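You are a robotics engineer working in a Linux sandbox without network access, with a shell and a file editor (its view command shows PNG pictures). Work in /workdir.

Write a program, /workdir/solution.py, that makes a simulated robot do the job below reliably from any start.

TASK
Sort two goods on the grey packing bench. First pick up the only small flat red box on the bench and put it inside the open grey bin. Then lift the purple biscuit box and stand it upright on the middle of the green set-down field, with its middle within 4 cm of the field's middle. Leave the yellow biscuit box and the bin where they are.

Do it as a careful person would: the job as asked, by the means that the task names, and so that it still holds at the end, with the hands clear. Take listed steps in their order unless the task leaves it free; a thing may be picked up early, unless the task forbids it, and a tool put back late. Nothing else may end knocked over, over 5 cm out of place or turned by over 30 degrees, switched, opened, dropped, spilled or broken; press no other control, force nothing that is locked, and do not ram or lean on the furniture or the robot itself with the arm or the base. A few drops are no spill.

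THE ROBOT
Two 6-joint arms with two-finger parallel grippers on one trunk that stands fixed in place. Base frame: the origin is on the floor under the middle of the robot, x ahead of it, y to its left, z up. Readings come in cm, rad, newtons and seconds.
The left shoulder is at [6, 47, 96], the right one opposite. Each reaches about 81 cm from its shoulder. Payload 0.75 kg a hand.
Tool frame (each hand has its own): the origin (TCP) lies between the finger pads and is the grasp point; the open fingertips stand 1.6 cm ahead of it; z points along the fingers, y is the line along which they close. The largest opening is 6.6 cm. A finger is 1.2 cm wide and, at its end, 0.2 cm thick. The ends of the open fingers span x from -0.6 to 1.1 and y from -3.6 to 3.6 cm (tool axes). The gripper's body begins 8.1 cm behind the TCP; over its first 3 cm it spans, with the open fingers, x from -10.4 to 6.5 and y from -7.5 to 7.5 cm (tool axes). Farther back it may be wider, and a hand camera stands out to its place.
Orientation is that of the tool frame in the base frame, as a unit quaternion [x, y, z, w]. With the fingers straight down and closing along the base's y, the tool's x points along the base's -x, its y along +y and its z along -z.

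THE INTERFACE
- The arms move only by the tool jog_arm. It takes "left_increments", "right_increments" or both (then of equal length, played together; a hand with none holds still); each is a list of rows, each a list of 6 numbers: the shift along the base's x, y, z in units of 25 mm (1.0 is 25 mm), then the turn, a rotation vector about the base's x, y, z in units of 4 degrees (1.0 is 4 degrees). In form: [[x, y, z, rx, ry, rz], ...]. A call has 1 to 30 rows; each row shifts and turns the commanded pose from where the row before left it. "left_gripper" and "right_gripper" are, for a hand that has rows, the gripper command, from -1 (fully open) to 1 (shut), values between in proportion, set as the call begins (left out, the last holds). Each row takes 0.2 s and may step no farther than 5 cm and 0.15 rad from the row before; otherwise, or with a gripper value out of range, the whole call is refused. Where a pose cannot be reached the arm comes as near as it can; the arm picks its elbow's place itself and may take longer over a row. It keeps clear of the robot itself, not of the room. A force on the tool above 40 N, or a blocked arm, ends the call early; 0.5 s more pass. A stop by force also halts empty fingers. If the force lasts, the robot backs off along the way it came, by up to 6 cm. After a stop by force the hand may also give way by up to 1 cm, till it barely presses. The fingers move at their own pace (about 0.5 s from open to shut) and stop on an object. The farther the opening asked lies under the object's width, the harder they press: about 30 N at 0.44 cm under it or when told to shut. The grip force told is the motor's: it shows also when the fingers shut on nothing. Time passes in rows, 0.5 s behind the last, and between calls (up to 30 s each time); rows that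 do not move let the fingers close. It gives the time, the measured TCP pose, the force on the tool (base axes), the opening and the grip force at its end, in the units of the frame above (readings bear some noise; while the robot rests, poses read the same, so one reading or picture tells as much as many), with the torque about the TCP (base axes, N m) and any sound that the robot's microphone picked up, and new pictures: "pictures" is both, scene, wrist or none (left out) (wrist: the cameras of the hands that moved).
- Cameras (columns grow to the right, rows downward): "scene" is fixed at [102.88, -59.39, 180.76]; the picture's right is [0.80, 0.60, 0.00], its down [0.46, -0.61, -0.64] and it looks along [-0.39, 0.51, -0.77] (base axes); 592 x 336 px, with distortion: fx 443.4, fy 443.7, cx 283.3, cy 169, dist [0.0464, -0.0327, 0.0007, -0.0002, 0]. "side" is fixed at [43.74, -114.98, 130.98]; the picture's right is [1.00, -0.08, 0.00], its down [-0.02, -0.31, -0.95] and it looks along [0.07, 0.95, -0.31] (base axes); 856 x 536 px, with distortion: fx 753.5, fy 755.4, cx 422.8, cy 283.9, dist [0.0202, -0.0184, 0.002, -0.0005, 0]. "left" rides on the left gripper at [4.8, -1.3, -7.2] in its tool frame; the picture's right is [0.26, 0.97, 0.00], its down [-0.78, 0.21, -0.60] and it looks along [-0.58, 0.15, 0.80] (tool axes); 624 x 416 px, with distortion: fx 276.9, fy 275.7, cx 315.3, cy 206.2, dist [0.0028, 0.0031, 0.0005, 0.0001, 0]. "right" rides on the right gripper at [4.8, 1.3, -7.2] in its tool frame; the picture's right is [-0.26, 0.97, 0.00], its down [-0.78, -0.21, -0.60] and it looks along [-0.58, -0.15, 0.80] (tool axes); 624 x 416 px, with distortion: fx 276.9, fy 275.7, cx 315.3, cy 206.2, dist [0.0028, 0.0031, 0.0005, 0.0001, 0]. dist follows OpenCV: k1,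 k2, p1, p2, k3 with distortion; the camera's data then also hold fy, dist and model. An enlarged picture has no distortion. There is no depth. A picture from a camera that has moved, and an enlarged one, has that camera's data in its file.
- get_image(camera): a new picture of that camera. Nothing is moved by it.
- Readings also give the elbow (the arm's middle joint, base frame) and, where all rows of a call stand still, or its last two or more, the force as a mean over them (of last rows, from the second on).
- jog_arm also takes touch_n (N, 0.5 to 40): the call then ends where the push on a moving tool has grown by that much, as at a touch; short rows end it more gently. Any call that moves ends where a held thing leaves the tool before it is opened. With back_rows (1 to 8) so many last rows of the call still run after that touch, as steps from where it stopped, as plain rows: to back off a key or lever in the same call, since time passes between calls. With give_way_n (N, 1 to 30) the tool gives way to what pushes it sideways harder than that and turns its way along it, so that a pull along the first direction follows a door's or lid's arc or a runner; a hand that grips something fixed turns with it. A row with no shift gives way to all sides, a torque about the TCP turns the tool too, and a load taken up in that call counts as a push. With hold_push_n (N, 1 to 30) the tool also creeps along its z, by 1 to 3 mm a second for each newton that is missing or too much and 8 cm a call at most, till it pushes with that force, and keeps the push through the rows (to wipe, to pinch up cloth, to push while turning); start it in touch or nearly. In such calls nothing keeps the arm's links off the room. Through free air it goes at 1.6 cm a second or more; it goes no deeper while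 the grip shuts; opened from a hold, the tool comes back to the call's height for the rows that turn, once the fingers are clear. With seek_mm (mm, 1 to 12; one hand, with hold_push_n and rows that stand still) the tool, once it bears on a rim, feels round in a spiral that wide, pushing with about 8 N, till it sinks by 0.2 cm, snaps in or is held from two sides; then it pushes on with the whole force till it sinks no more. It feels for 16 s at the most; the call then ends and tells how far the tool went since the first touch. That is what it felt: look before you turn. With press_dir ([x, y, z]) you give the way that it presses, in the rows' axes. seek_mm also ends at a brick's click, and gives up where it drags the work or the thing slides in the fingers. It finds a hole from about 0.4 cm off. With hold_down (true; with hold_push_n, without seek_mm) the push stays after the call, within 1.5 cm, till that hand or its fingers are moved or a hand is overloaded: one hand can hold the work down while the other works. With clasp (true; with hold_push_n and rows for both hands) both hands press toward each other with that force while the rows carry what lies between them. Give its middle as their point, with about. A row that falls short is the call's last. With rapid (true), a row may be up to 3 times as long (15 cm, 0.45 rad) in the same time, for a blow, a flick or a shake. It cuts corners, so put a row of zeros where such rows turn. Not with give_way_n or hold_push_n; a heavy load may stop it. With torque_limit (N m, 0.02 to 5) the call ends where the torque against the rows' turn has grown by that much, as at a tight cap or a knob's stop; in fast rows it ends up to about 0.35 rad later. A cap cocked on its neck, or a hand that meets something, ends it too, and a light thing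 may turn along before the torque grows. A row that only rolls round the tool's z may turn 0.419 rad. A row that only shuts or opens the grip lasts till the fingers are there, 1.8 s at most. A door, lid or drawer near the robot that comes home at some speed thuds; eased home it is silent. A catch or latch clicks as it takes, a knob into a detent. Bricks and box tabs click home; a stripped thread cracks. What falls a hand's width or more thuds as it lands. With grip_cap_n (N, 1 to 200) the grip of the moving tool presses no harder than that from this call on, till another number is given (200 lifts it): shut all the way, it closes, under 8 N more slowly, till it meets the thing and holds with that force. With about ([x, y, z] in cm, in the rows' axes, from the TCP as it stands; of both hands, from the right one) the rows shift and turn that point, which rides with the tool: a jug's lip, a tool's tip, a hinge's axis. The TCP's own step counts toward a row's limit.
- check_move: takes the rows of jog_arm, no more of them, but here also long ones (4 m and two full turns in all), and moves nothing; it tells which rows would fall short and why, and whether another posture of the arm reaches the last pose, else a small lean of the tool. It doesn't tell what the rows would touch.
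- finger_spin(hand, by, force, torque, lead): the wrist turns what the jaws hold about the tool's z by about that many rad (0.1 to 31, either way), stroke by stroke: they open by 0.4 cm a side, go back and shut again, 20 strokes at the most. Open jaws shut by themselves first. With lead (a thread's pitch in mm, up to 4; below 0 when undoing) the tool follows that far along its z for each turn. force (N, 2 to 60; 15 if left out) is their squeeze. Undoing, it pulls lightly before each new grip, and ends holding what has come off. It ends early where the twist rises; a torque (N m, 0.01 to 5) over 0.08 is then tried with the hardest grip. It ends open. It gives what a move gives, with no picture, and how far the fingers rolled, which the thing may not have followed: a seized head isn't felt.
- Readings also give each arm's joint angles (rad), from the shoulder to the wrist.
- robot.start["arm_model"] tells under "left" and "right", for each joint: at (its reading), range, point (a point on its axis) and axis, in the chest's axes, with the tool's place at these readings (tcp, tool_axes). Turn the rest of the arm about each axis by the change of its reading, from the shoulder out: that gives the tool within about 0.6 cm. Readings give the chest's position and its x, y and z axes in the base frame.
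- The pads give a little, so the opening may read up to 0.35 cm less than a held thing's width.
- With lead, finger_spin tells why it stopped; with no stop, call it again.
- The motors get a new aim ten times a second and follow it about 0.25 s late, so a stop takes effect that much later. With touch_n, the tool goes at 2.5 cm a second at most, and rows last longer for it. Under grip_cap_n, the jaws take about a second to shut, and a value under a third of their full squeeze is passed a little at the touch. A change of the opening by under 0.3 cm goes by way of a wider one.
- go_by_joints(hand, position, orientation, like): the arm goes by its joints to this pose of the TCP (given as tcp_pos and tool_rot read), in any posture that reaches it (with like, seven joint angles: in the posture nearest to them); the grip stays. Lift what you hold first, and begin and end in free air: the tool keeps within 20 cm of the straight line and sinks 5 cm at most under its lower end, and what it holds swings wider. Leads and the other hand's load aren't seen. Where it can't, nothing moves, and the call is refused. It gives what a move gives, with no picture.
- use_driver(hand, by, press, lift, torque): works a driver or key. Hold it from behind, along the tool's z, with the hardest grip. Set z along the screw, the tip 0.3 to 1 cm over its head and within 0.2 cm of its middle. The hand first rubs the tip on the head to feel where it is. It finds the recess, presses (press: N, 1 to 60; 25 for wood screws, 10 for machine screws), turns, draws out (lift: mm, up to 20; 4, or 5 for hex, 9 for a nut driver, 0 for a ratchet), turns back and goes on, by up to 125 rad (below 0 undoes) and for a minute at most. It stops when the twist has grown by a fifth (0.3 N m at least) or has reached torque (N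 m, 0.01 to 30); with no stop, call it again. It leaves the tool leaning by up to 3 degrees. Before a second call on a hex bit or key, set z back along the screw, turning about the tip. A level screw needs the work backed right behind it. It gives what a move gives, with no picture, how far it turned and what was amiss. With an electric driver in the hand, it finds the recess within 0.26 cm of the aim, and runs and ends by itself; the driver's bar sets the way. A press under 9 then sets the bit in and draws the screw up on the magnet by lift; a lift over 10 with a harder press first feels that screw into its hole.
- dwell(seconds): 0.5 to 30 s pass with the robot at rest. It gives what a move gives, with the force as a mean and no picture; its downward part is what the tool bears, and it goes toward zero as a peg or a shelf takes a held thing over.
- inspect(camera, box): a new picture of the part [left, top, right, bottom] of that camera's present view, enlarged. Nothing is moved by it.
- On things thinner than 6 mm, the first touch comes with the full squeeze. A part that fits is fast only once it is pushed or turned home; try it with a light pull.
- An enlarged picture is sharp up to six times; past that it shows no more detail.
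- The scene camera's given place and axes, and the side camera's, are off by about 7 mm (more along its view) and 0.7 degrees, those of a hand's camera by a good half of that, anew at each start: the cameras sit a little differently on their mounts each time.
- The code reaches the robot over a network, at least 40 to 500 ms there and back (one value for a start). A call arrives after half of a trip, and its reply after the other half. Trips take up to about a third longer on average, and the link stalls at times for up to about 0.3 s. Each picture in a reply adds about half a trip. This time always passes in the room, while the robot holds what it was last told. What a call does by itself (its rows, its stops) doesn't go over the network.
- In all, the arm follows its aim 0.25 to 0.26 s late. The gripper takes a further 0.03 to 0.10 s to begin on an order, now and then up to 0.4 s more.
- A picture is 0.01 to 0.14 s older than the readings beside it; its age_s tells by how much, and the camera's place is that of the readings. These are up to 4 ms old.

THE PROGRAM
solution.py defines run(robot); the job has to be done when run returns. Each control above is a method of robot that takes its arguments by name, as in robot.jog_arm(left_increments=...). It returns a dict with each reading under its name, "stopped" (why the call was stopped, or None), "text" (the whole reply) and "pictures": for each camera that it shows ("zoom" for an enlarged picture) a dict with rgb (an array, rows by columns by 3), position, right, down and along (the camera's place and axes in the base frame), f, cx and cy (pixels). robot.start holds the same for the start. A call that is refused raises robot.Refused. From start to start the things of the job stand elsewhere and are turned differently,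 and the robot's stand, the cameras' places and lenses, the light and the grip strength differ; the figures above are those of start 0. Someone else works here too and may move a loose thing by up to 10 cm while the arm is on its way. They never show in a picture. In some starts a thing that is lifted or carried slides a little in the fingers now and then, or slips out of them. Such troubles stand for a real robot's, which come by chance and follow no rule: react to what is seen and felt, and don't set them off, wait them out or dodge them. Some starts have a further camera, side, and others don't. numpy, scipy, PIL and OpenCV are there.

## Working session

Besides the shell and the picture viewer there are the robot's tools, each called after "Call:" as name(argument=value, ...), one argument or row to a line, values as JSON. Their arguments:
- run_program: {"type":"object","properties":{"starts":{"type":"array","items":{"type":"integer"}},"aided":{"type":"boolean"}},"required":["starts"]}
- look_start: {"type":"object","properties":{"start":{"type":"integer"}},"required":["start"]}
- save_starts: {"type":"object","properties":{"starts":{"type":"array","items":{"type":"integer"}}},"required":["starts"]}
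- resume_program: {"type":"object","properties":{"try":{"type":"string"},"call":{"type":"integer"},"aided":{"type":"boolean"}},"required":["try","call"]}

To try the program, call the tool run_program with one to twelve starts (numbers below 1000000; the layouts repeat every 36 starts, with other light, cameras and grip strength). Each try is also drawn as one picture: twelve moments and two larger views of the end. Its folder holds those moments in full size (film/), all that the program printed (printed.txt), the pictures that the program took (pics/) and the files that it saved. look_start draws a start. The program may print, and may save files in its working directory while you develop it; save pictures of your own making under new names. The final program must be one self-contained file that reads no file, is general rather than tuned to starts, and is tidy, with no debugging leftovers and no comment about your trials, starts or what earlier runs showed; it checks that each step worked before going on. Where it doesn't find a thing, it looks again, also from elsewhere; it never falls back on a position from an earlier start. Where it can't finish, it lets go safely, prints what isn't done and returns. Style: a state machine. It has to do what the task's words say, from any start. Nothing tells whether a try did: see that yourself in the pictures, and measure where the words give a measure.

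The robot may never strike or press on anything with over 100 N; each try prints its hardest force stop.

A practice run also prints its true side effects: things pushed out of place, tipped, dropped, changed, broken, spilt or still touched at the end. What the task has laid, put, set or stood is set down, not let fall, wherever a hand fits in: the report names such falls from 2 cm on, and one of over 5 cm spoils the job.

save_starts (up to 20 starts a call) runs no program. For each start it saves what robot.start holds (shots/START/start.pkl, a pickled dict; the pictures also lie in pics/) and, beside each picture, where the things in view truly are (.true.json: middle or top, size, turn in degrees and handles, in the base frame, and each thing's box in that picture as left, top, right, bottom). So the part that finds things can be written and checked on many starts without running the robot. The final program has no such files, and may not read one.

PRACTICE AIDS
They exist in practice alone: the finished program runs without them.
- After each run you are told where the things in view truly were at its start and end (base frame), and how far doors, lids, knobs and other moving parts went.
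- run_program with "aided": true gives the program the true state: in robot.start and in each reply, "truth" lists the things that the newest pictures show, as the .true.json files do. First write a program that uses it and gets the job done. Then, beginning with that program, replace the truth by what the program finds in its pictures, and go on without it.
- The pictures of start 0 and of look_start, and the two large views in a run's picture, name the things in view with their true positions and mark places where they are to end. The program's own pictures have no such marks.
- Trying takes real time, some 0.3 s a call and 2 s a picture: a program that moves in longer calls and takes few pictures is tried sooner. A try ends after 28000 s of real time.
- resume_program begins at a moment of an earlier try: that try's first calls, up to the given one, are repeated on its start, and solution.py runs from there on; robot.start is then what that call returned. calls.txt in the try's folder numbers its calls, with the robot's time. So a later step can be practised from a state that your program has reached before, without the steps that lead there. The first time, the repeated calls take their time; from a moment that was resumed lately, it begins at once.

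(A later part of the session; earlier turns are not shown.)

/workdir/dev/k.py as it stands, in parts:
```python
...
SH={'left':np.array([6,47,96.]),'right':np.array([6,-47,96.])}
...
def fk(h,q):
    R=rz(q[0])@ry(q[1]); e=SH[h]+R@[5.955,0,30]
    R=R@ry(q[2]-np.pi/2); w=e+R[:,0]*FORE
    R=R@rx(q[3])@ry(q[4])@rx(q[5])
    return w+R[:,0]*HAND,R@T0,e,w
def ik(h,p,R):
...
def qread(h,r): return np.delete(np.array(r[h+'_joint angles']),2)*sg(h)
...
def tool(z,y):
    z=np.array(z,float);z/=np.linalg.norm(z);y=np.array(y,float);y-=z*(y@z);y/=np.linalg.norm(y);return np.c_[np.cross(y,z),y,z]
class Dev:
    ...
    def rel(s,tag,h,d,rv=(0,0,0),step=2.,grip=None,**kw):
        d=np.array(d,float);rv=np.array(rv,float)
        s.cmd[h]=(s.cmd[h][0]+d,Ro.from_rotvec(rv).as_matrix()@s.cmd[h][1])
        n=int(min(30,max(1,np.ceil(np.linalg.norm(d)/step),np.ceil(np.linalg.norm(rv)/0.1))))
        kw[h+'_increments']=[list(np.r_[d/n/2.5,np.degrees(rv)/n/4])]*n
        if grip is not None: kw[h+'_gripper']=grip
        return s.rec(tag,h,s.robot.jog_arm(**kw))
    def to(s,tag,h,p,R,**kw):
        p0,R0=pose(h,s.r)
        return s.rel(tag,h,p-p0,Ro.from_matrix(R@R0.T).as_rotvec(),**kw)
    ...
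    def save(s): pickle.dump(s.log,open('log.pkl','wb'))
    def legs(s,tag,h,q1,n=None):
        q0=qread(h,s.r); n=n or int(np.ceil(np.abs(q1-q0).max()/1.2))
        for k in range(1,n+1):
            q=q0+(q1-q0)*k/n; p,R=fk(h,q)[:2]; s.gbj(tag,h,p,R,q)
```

Call:
run_program(
  starts=[21],
  aided=true,
)

```text
start 21: the program ran to its end; ended at 31 s after 19 calls; force stops 0; side effects: none; picture: runs/006_start21/film.png
truly, at the start (base frame, cm): small red box middle [45.9, -18.4, 88.5], turned -63.0 degrees; grey order bin middle [46.4, 31.0, 81.2], turned -87.0 degrees; biscuit box middle [45.9, -18.4, 82.0], turned -153.0 degrees; green set-down field top [59.5, -18.0, 76.5], turned -90.0 degrees; start button middle [74.0, -38.8, 82.9], slid to -0.0 (shut 0.0, open 0.5); shipping box lid middle [79.2, -18.0, 85.3], turned to -0.0 degrees (shut 0.0, open 112.0)
truly, at the end (base frame, cm): small red box middle [47.7, 29.0, 78.0], turned 2.0 degrees; grey order bin middle [46.4, 31.0, 81.2], turned -87.0 degrees; biscuit box middle [45.9, -18.4, 82.0], turned -153.0 degrees; green set-down field top [59.5, -18.0, 76.5], turned -90.0 degrees; biscuit box middle [57.0, 52.2, 82.0], turned -84.0 degrees; flat barcode scanner middle [82.5, 47.0, 78.7], turned -90.0 degrees; front clamp lever middle [63.3, -81.0, 84.1], turned to -25.0 degrees (shut -25.0, open 25.0)
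truly, parts that move: start button slides from 0 (shut) to 5 (open) mm: -0 at the start, -0 to -0 on the way, -0 at the end; shipping box lid turns from 0 (shut) to 112 (open) degrees: -0 at the start, -0 to -0 on the way, -0 at the end; front clamp lever turns from -25 (shut) to 25 (open) degrees: -25 at the start, -25 to -25 on the way, -25 at the end; stop button slides from 0 (shut) to 5 (open) mm: -0 at the start, -0 to -0 on the way, -0 at the end
43.89 -14.44 101.17] z [ 0.452 -0.891 -0.046] y [ 0.025 -0.039  0.999] F [-2.1, 3.7, -10.6] o 1.87 30.9 
{'name': 'small red box', 'centre': [45.9, -19.0, 101.1], 'size': [11.5, 9.0, 2.0], 'yaw': -63.0, 'tilt': 4, 'foot_top_z': [99.5, 102.6]}
[-0.99  0.75  1.23  0.31 -0.38  1.28] [-0.38  0.24  1.42  0.14  1.2   1.1 ]
over 17.8 [57.22  7.47 96.96] z [ 0.649 -0.414 -0.638] y [ 0.585 -0.265  0.767] F [18.3, -15.8, -3.4] o 1.87 31.3 
over 19.6 [52.29 31.08 99.97] z [ 0.279  0.031 -0.96 ] y [0.959 0.04  0.281] F [18.9, -8.2, 2.1] o 1.87 30.9 
down 21.2 [51.54 31.47 92.76] z [ 0.326  0.004 -0.945] y [0.944 0.057 0.326] F [4.0, -1.6, 6.1] o 1.87 31.1 
{'name': 'small red box', 'centre': [53.1, 29.4, 87.8], 'size': [11.5, 9.0, 2.0], 'yaw': -12.0, 'tilt': 74, 'foot_top_z': [81.7, 94.0]}
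down 22.3 [51.58 31.48 91.79] z [ 0.328  0.005 -0.945] y [0.943 0.056 0.327] F [4.7, -1.3, 6.2] o 1.87 31.3 
{'name': 'small red box', 'centre': [53.2, 29.4, 86.9], 'size': [11.5, 9.0, 2.0], 'yaw': -12.0, 'tilt': 74, 'foot_top_z': [80.7, 93.0]}
down 23.2 [51.54 31.48 90.73] z [ 0.325  0.005 -0.946] y [0.944 0.056 0.325] F [4.7, -2.0, 7.0] o 1.87 31.1 
{'name': 'small red box', 'centre': [53.1, 29.5, 85.8], 'size': [11.5, 9.0, 2.0], 'yaw': -12.0, 'tilt': 74, 'foot_top_z': [79.7, 91.9]}
down 24.2 [51.54 31.5  89.78] z [ 0.328  0.005 -0.945] y [0.943 0.056 0.327] F [3.7, -1.4, 6.2] o 1.87 30.8 
{'name': 'small red box', 'centre': [53.1, 29.5, 84.9], 'size': [11.5, 9.0, 2.0], 'yaw': -12.0, 'tilt': 74, 'foot_top_z': [78.7, 91.0]}
down 25.2 [51.55 31.51 88.73] z [ 0.328  0.005 -0.945] y [0.943 0.056 0.327] F [4.1, -1.9, 6.1] o 1.87 31.0 
{'name': 'small red box', 'centre': [53.2, 29.5, 83.8], 'size': [11.5, 9.0, 2.0], 'yaw': -11.0, 'tilt': 74, 'foot_top_z': [77.7, 89.9]}
open 26.9 [51.55 31.49 88.6 ] z [ 0.33   0.003 -0.944] y [0.942 0.057 0.33 ] F [5.5, -2.5, 5.6] o 6.59 0.1 
{'name': 'small red box', 'centre': [52.1, 29.1, 82.6], 'size': [11.5, 9.0, 2.0], 'yaw': 3.0, 'tilt': 63, 'foot_top_z': [77.0, 88.2]}
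back 28.7 [48.91 31.69 94.28] z [ 0.299  0.02  -0.954] y [0.953 0.056 0.299] F [-2.9, 2.2, -10.2] o 6.59 0.0 
{'name': 'small red box', 'centre': [47.7, 29.0, 78.0], 'size': [11.5, 9.0, 2.0], 'yaw': 2.0, 'tilt': 0, 'foot_top_z': [77.0, 79.0]}
back 30.4 [ 49.18  31.48 102.28] z [ 0.299  0.02  -0.954] y [0.953 0.056 0.299] F [-1.8, 1.0, -10.1] o 6.59 0.0 
{'name': 'small red box', 'centre': [47.7, 29.0, 78.0], 'size': [11.5, 9.0, 2.0], 'yaw': 2.0, 'tilt': 0, 'foot_top_z': [77.0, 79.0]}
```

```bash
cd /workdir/runs/006_start21; ls pics | grep png | tr '\n' ' '; python3 -c "
import cv2,glob,numpy as np,pickle
w=[cv2.imread(f) for f in sorted(glob.glob('pics/*left*.png'))]
z=[cv2.resize(cv2.imread(f),(624,416)) for f in sorted(glob.glob('pics/*zoom*.png'))]
cv2.imwrite('/tmp/b.png',np.vstack([np.hstack([w[4],w[5],w[9]]),np.hstack([w[10],w[12],z[0]])]))
"
```

```text
000_left.png 000_right.png 000_scene.png 000_side.png 005_left.png 006_left.png 008_left.png 009_left.png 013_left.png 013_scene.png 014_left.png 015_left.png 016_left.png 017_left.png 018_zoom.png 019_left.png 021_zoom.png 022_left.png 022_scene.png 023_left.png 023_scene.png 
```

View /tmp/b.png

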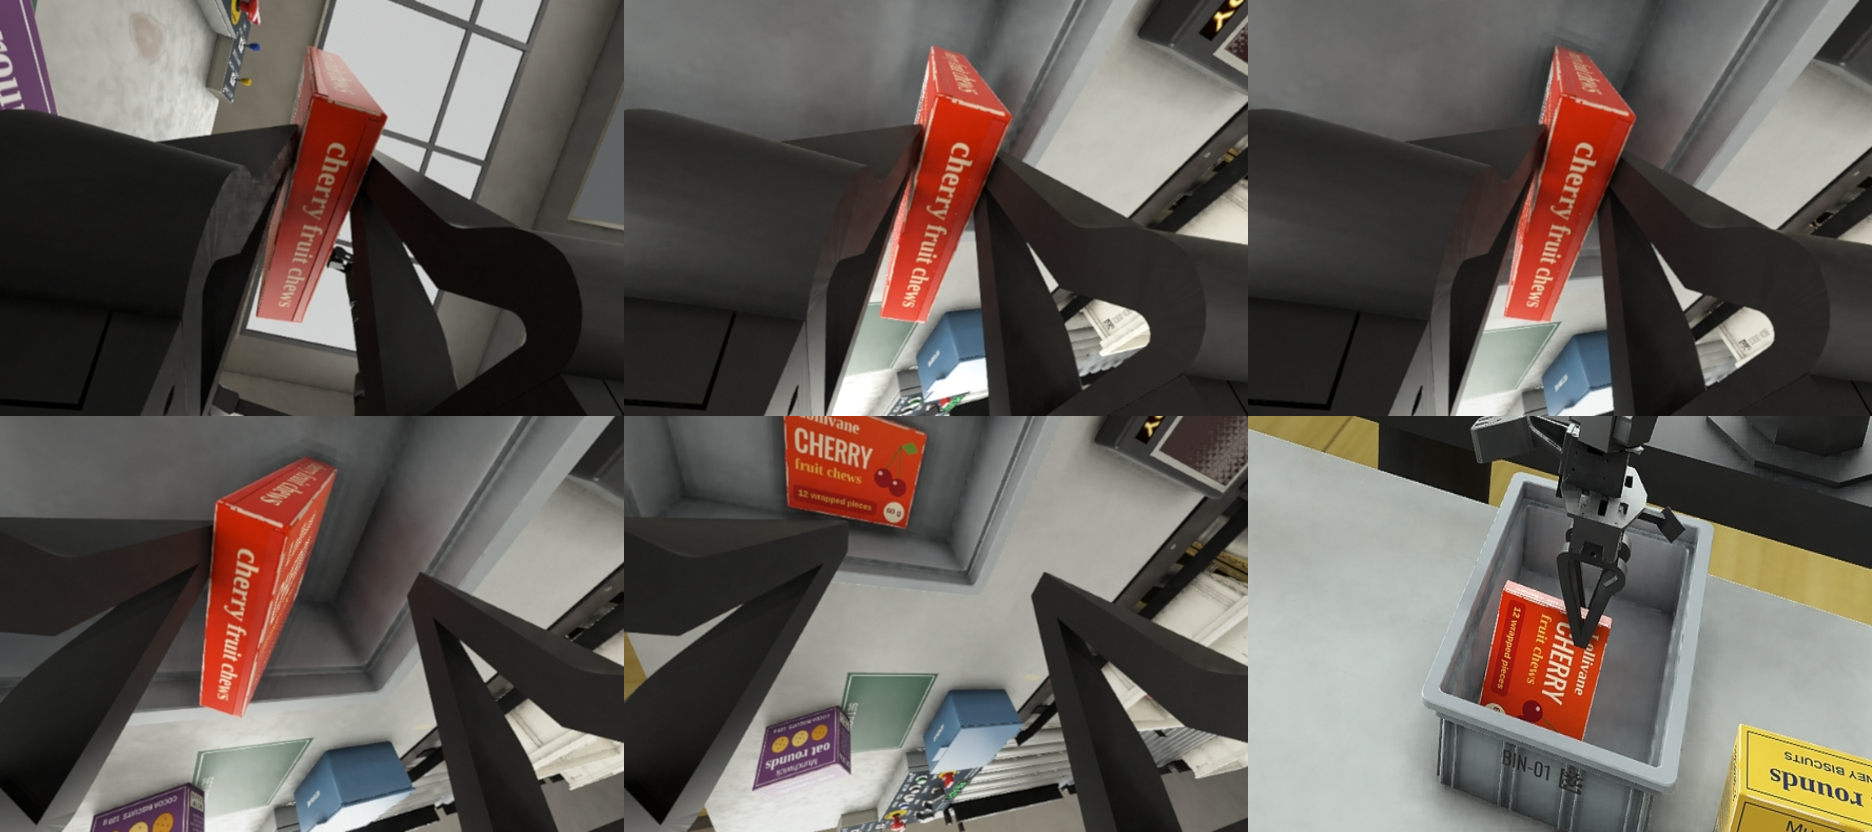

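```bash
cd /workdir; cat dev/k.py - > solution.py <<'E'
def run(robot):
    d=Dev(robot)
    import io,contextlib
    try:
        with contextlib.redirect_stdout(io.StringIO()): go(d,robot)
    finally: d.save()
def go(d,robot):
    rng=np.random.default_rng(1)
    T=robot.start['truth']; red=T[0]; pur=T[2]
    d.legs('a','left',np.array([0,-.3,1.7,0,1.6,0]))
    h='right'
    c=np.array(red['centre']); a=np.radians(red['yaw'])
    z=np.array([np.cos(a),np.sin(a),0]); z*=np.sign(z@(c-SH[h]))
    g=c-z*(5.75-0.6)
    def jiggle():
        for k in range(14):
            d.rel('j',h,rng.normal(size=3)*rng.choice([.3,1]) if k%2==0 else -last,rv=rng.normal(size=3)*0.02*(k%4==0))
            last=d.cmd[h][0]-base
            if k%5==4: d.rel('w',h,[0,0,0])
    for up in(1,-1):
        R=tool(z,[0,0,up]); p=g-7*z+[0,0,14]
        S=ik(h,p,R)
        if not S: continue
        q=min(S,key=lambda q:abs(q[3])+abs(q[5]))
        d.legs('hi',h,q)
        if up==1: base=d.cmd[h][0]; jiggle()
        d.to('red0',h,g-7*z+[0,0,7],R,pictures='wrist')
        d.to('red1',h,g-7*z+[0,0,4],R,pictures='wrist')
        d.to('red2',h,g-5*z+[0,0,3.5],R,pictures='both')
        d.to('up',h,p+[0,0,5],R)
    a=np.radians(pur['yaw']); u=np.array([np.cos(a),np.sin(a),0]); u*=np.sign(u@(c-SH[h]))
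    for th,fl in((.5,1),(.5,-1)):
        R=tool(u*np.sin(th)+[0,0,-np.cos(th)],np.cross([0,0,1],u)*fl); p=c-12*R[:,2]
        S=ik(h,p,R)
        if not S: continue
        q=min(S,key=lambda q:abs(q[3])+abs(q[5])*.3)
        d.legs('hi',h,ik(h,p+[0,0,8],R)[int(q[4]<0) if len(ik(h,p+[0,0,8],R))>1 else 0])
        if fl==1: base=d.cmd[h][0]; jiggle()
        d.to('pur0',h,p,R,pictures='wrist')
        d.to('pur1',h,p+4*R[:,2],R,pictures='both')
        d.to('up',h,p+[0,0,12],R)
E
```

```text
(no output)
```

Call:
run_program(
  starts=[1,12,18,22],
  aided=true,
)

```text
start 1: the program ran to its end; ended at 68 s after 59 calls; force stops 0; side effects: none; picture: runs/007_start1/film.png
truly, at the start (base frame, cm): small red box middle [47.1, -20.8, 88.5], turned -131.0 degrees; grey order bin middle [47.9, 9.3, 81.2], turned 175.0 degrees; biscuit box middle [47.1, -20.8, 82.0], turned 139.0 degrees; green set-down field top [59.5, -18.0, 76.5], turned -90.0 degrees
truly, at the end (base frame, cm): small red box middle [47.1, -20.8, 88.5], turned -131.0 degrees; grey order bin middle [47.9, 9.3, 81.2], turned 175.0 degrees; biscuit box middle [47.1, -20.8, 82.0], turned 139.0 degrees; green set-down field top [59.5, -18.0, 76.5], turned -90.0 degrees; biscuit box middle [57.0, 41.9, 82.0], turned -84.0 degrees; shipping box lid middle [79.2, -18.0, 85.3], turned to -0.0 degrees (shut 0.0, open 112.0)
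truly, parts that move: start button slides from 0 (shut) to 5 (open) mm: -0 at the start, -0 to -0 on the way, -0 at the end; stop button slides from 0 (shut) to 5 (open) mm: -0 at the start, -0 to -0 on the way, -0 at the end; shipping box lid turns from 0 (shut) to 112 (open) degrees: -0 at the start, -0 to -0 on the way, -0 at the end; jog button slides from 0 (shut) to 5 (open) mm: -0 at the start, -0 to -0 on the way, -0 at the end; main switch turns from 0 (shut) to 90 (open) degrees: 90 at the start, 90 to 90 on the way, 90 at the end; reset button slides from 0 (shut) to 5 (open) mm: -0 at the start, -0 to -0 on the way, -0 at the end; lane selector turns from -60 (shut) to 60 (open) degrees: -60 at the start, -60 to -60 on the way, -60 at the end

start 12: the program ran to its end; ended at 83 s after 57 calls; force stops 0; side effects: none; picture: runs/007_start12/film.png
truly, at the start (base frame, cm): small red box middle [37.3, -16.2, 88.5], turned -69.0 degrees; grey order bin middle [59.1, 19.4, 81.2], turned -19.0 degrees; biscuit box middle [37.3, -16.2, 82.0], turned -159.0 degrees; green set-down field top [64.5, -18.0, 76.5], turned -90.0 degrees
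truly, at the end (base frame, cm): small red box middle [37.3, -16.2, 88.5], turned -69.0 degrees; grey order bin middle [59.1, 19.4, 81.2], turned -19.0 degrees; biscuit box middle [37.3, -16.2, 82.0], turned -159.0 degrees; green set-down field top [64.5, -18.0, 76.5], turned -90.0 degrees; biscuit box middle [56.0, 49.0, 82.0], turned -84.0 degrees
truly, parts that move: start button slides from 0 (shut) to 5 (open) mm: -0 at the start, -0 to -0 on the way, -0 at the end; stop button slides from 0 (shut) to 5 (open) mm: -0 at the start, -0 to -0 on the way, -0 at the end; shipping box lid turns from 0 (shut) to 112 (open) degrees: -0 at the start, -0 to -0 on the way, -0 at the end

start 18: the program ran to its end; ended at 68 s after 58 calls; force stops 0; side effects: none; picture: runs/007_start18/film.png
truly, at the start (base frame, cm): small red box middle [53.1, -15.7, 88.5], turned -17.0 degrees; grey order bin middle [51.5, 26.2, 81.2], turned -145.0 degrees; biscuit box middle [53.1, -15.7, 82.0], turned -107.0 degrees; green set-down field top [64.5, -23.0, 76.5], turned -90.0 degrees; front clamp lever middle [68.3, -86.0, 84.1], turned to -25.0 degrees (shut -25.0, open 25.0)
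truly, at the end (base frame, cm): small red box middle [53.1, -15.7, 88.5], turned -17.0 degrees; grey order bin middle [51.5, 26.2, 81.2], turned -145.0 degrees; biscuit box middle [53.1, -15.7, 82.0], turned -107.0 degrees; green set-down field top [64.5, -23.0, 76.5], turned -90.0 degrees; shipping box lid middle [84.2, -23.0, 85.3], turned to -0.0 degrees (shut 0.0, open 112.0); biscuit box middle [62.0, 59.9, 82.0], turned -84.0 degrees; start button middle [79.0, -43.8, 82.9], slid to -0.0 (shut 0.0, open 0.5)
truly, parts that move: front clamp lever turns from -25 (shut) to 25 (open) degrees: -25 at the start, -25 to -25 on the way, -25 at the end; stop button slides from 0 (shut) to 5 (open) mm: -0 at the start, -0 to -0 on the way, -0 at the end; jog button slides from 0 (shut) to 5 (open) mm: -0 at the start, -0 to -0 on the way, -0 at the end; start button slides from 0 (shut) to 5 (open) mm: -0 at the start, -0 to -0 on the way, -0 at the end; reset button slides from 0 (shut) to 5 (open) mm: -0 at the start, -0 to -0 on the way, -0 at the end; emergency stop knob slides from 0 (shut) to 13 (open) mm: 0 at the start, 0 to 0 on the way, 0 at the end; lane selector turns from -60 (shut) to 60 (open) degrees: -60 at the start, -60 to -60 on the way, -60 at the end; main switch turns from 0 (shut) to 90 (open) degrees: 90 at the start, 90 to 90 on the way, 90 at the end

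start 22: the program crashed; ended at 36 s after 31 calls; force stops 0; side effects: none; picture: runs/007_start22/film.png
truly, at the start (base frame, cm): small red box middle [48.4, -13.8, 88.5], turned 42.0 degrees; grey order bin middle [57.3, 21.0, 81.2], turned 144.0 degrees; biscuit box middle [48.4, -13.8, 82.0], turned -48.0 degrees; green set-down field top [64.5, -13.0, 76.5], turned -90.0 degrees
truly, at the end (base frame, cm): small red box middle [48.4, -13.8, 88.5], turned 42.0 degrees; grey order bin middle [57.3, 21.0, 81.2], turned 144.0 degrees; biscuit box middle [48.4, -13.8, 82.0], turned -48.0 degrees; green set-down field top [64.5, -13.0, 76.5], turned -90.0 degrees; biscuit box middle [56.1, 54.0, 82.0], turned -84.0 degrees
truly, parts that move: start button slides from 0 (shut) to 5 (open) mm: -0 at the start, -0 to -0 on the way, -0 at the end; shipping box lid turns from 0 (shut) to 112 (open) degrees: -0 at the start, -0 to -0 on the way, -0 at the end; stop button slides from 0 (shut) to 5 (open) mm: -0 at the start, -0 to -0 on the way, -0 at the end
Traceback (most recent call last):
  File "solution.py", line 70, in run
    with contextlib.redirect_stdout(io.StringIO()): go(d,robot)
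                                                    ~~^^^^^^^^^
  File "solution.py", line 102, in go
    d.legs('hi',h,ik(h,p+[0,0,8],R)[int(q[4]<0) if len(ik(h,p+[0,0,8],R))>1 else 0])
                  ~~~~~~~~~~~~~~~~~^^^^^^^^^^^^^^^^^^^^^^^^^^^^^^^^^^^^^^^^^^^^^^^^
IndexError: list index out of range
```

```bash
cd /workdir; cat > dev/fr.py <<'E'
import sys,glob; sys.path.insert(0,'/workdir/dev')
from k import *
import cv2
def jac(h,q):
    p,R=fk(h,q)[:2]; J=[]
    for j in range(6):
        e=np.zeros(6);e[j]=1e-5; p2,R2=fk(h,q+e)[:2]
        J.append(np.r_[(p2-p)/100,Ro.from_matrix(R2@R.T).as_rotvec()]/1e-5)
    return np.array(J).T
im=np.full((700,1800,3),255,np.uint8)
cols=[(0,0,255),(0,150,0),(255,0,0),(0,0,0)]
for n,f in enumerate(sorted(glob.glob('runs/007*/log.pkl'))):
    L=pickle.load(open(f,'rb')); D=[];prev=None
    for tag,h,r in L:
        if h!='right': continue
        q=qread(h,r); S=ik(h,*r['cmd'])
        if not S: continue
        qc=min(S,key=lambda x:np.abs(x-q).sum())
        tau=jac(h,q).T@np.r_[r[h+'_ft_force'],r[h+'_wrist_torque']]
        if prev is not None: D.append((qc-q,tau,q-prev,tag))
        if tag=='w': print('creep',(q-prev).round(3))
        prev=q
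    E=np.array([d[0] for d in D]);Tq=np.array([d[1] for d in D]);M=np.array([d[2] for d in D])
    for j in range(6):
        k=np.polyfit(Tq[:,j],E[:,j],1)
        print(j,'slope %.4f off %.4f res %.4f'%(*k,np.std(np.polyval(k,Tq[:,j])-E[:,j])),'pos',np.percentile(E[M[:,j]>.004,j],[25,50,75]).round(3),'neg',np.percentile(E[M[:,j]<-.004,j],[25,50,75]).round(3)) if n<2 else 0
        for e,t,m in zip(E[:,j],Tq[:,j],M[:,j]):
            cv2.circle(im,(int(150+300*j+np.clip(m,-.035,.035)*4000),int(175-e*4000)),2,cols[n],-1)
            cv2.circle(im,(int(150+300*j+t*[40,25,40,200,200,600][j]),int(525-e*4000)),2,cols[n],-1)
for j in range(6): cv2.line(im,(150+300*j,0),(150+300*j,700),(200,200,200))
for y in(175,525):cv2.line(im,(0,y),(1800,y),(200,200,200))
cv2.imwrite('/tmp/a.png',im)
E
python3 dev/fr.py | awk '!/creep/ || n++<5'
```

```text
creep [0.002 0.001 0.001 0.004 0.    0.   ]
creep [0. 0. 0. 0. 0. 0.]
creep [ 0.    -0.001  0.     0.002  0.     0.   ]
creep [ 0.001  0.    -0.004  0.     0.002  0.   ]
0 slope -0.0004 off 0.0003 res 0.0038 pos [0.003 0.004 0.005] neg [-0.006 -0.004 -0.002]
1 slope -0.0031 off -0.0125 res 0.0110 pos [-0.002  0.001  0.004] neg [-0.03  -0.028 -0.027]
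2 slope -0.0025 off -0.0058 res 0.0047 pos [0.001 0.003 0.005] neg [-0.019 -0.017 -0.012]
3 slope 0.0015 off 0.0005 res 0.0052 pos [-0.     0.005  0.008] neg [-0.003 -0.001  0.002]
4 slope 0.0016 off -0.0025 res 0.0064 pos [0.002 0.006 0.008] neg [-0.011 -0.008 -0.005]
5 slope -0.0387 off -0.0002 res 0.0049 pos [0.002 0.004 0.005] neg [-0.007 -0.005 -0.003]
creep [ 0.     0.     0.002  0.002  0.    -0.001]
0 slope -0.0005 off -0.0000 res 0.0041 pos [0.001 0.003 0.005] neg [-0.005 -0.004 -0.002]
1 slope -0.0060 off -0.0167 res 0.0079 pos [-0.003 -0.003 -0.001] neg [-0.037 -0.032 -0.029]
2 slope -0.0025 off -0.0048 res 0.0040 pos [-0.     0.002  0.004] neg [-0.014 -0.012 -0.011]
3 slope 0.0009 off -0.0002 res 0.0069 pos [0.003 0.008 0.009] neg [-0.007 -0.002 -0.   ]
4 slope 0.0003 off -0.0006 res 0.0048 pos [0.003 0.005 0.007] neg [-0.004 -0.003 -0.001]
5 slope -0.0142 off 0.0015 res 0.0067 pos [0.003 0.005 0.008] neg [-0.007 -0.003 -0.001]
```

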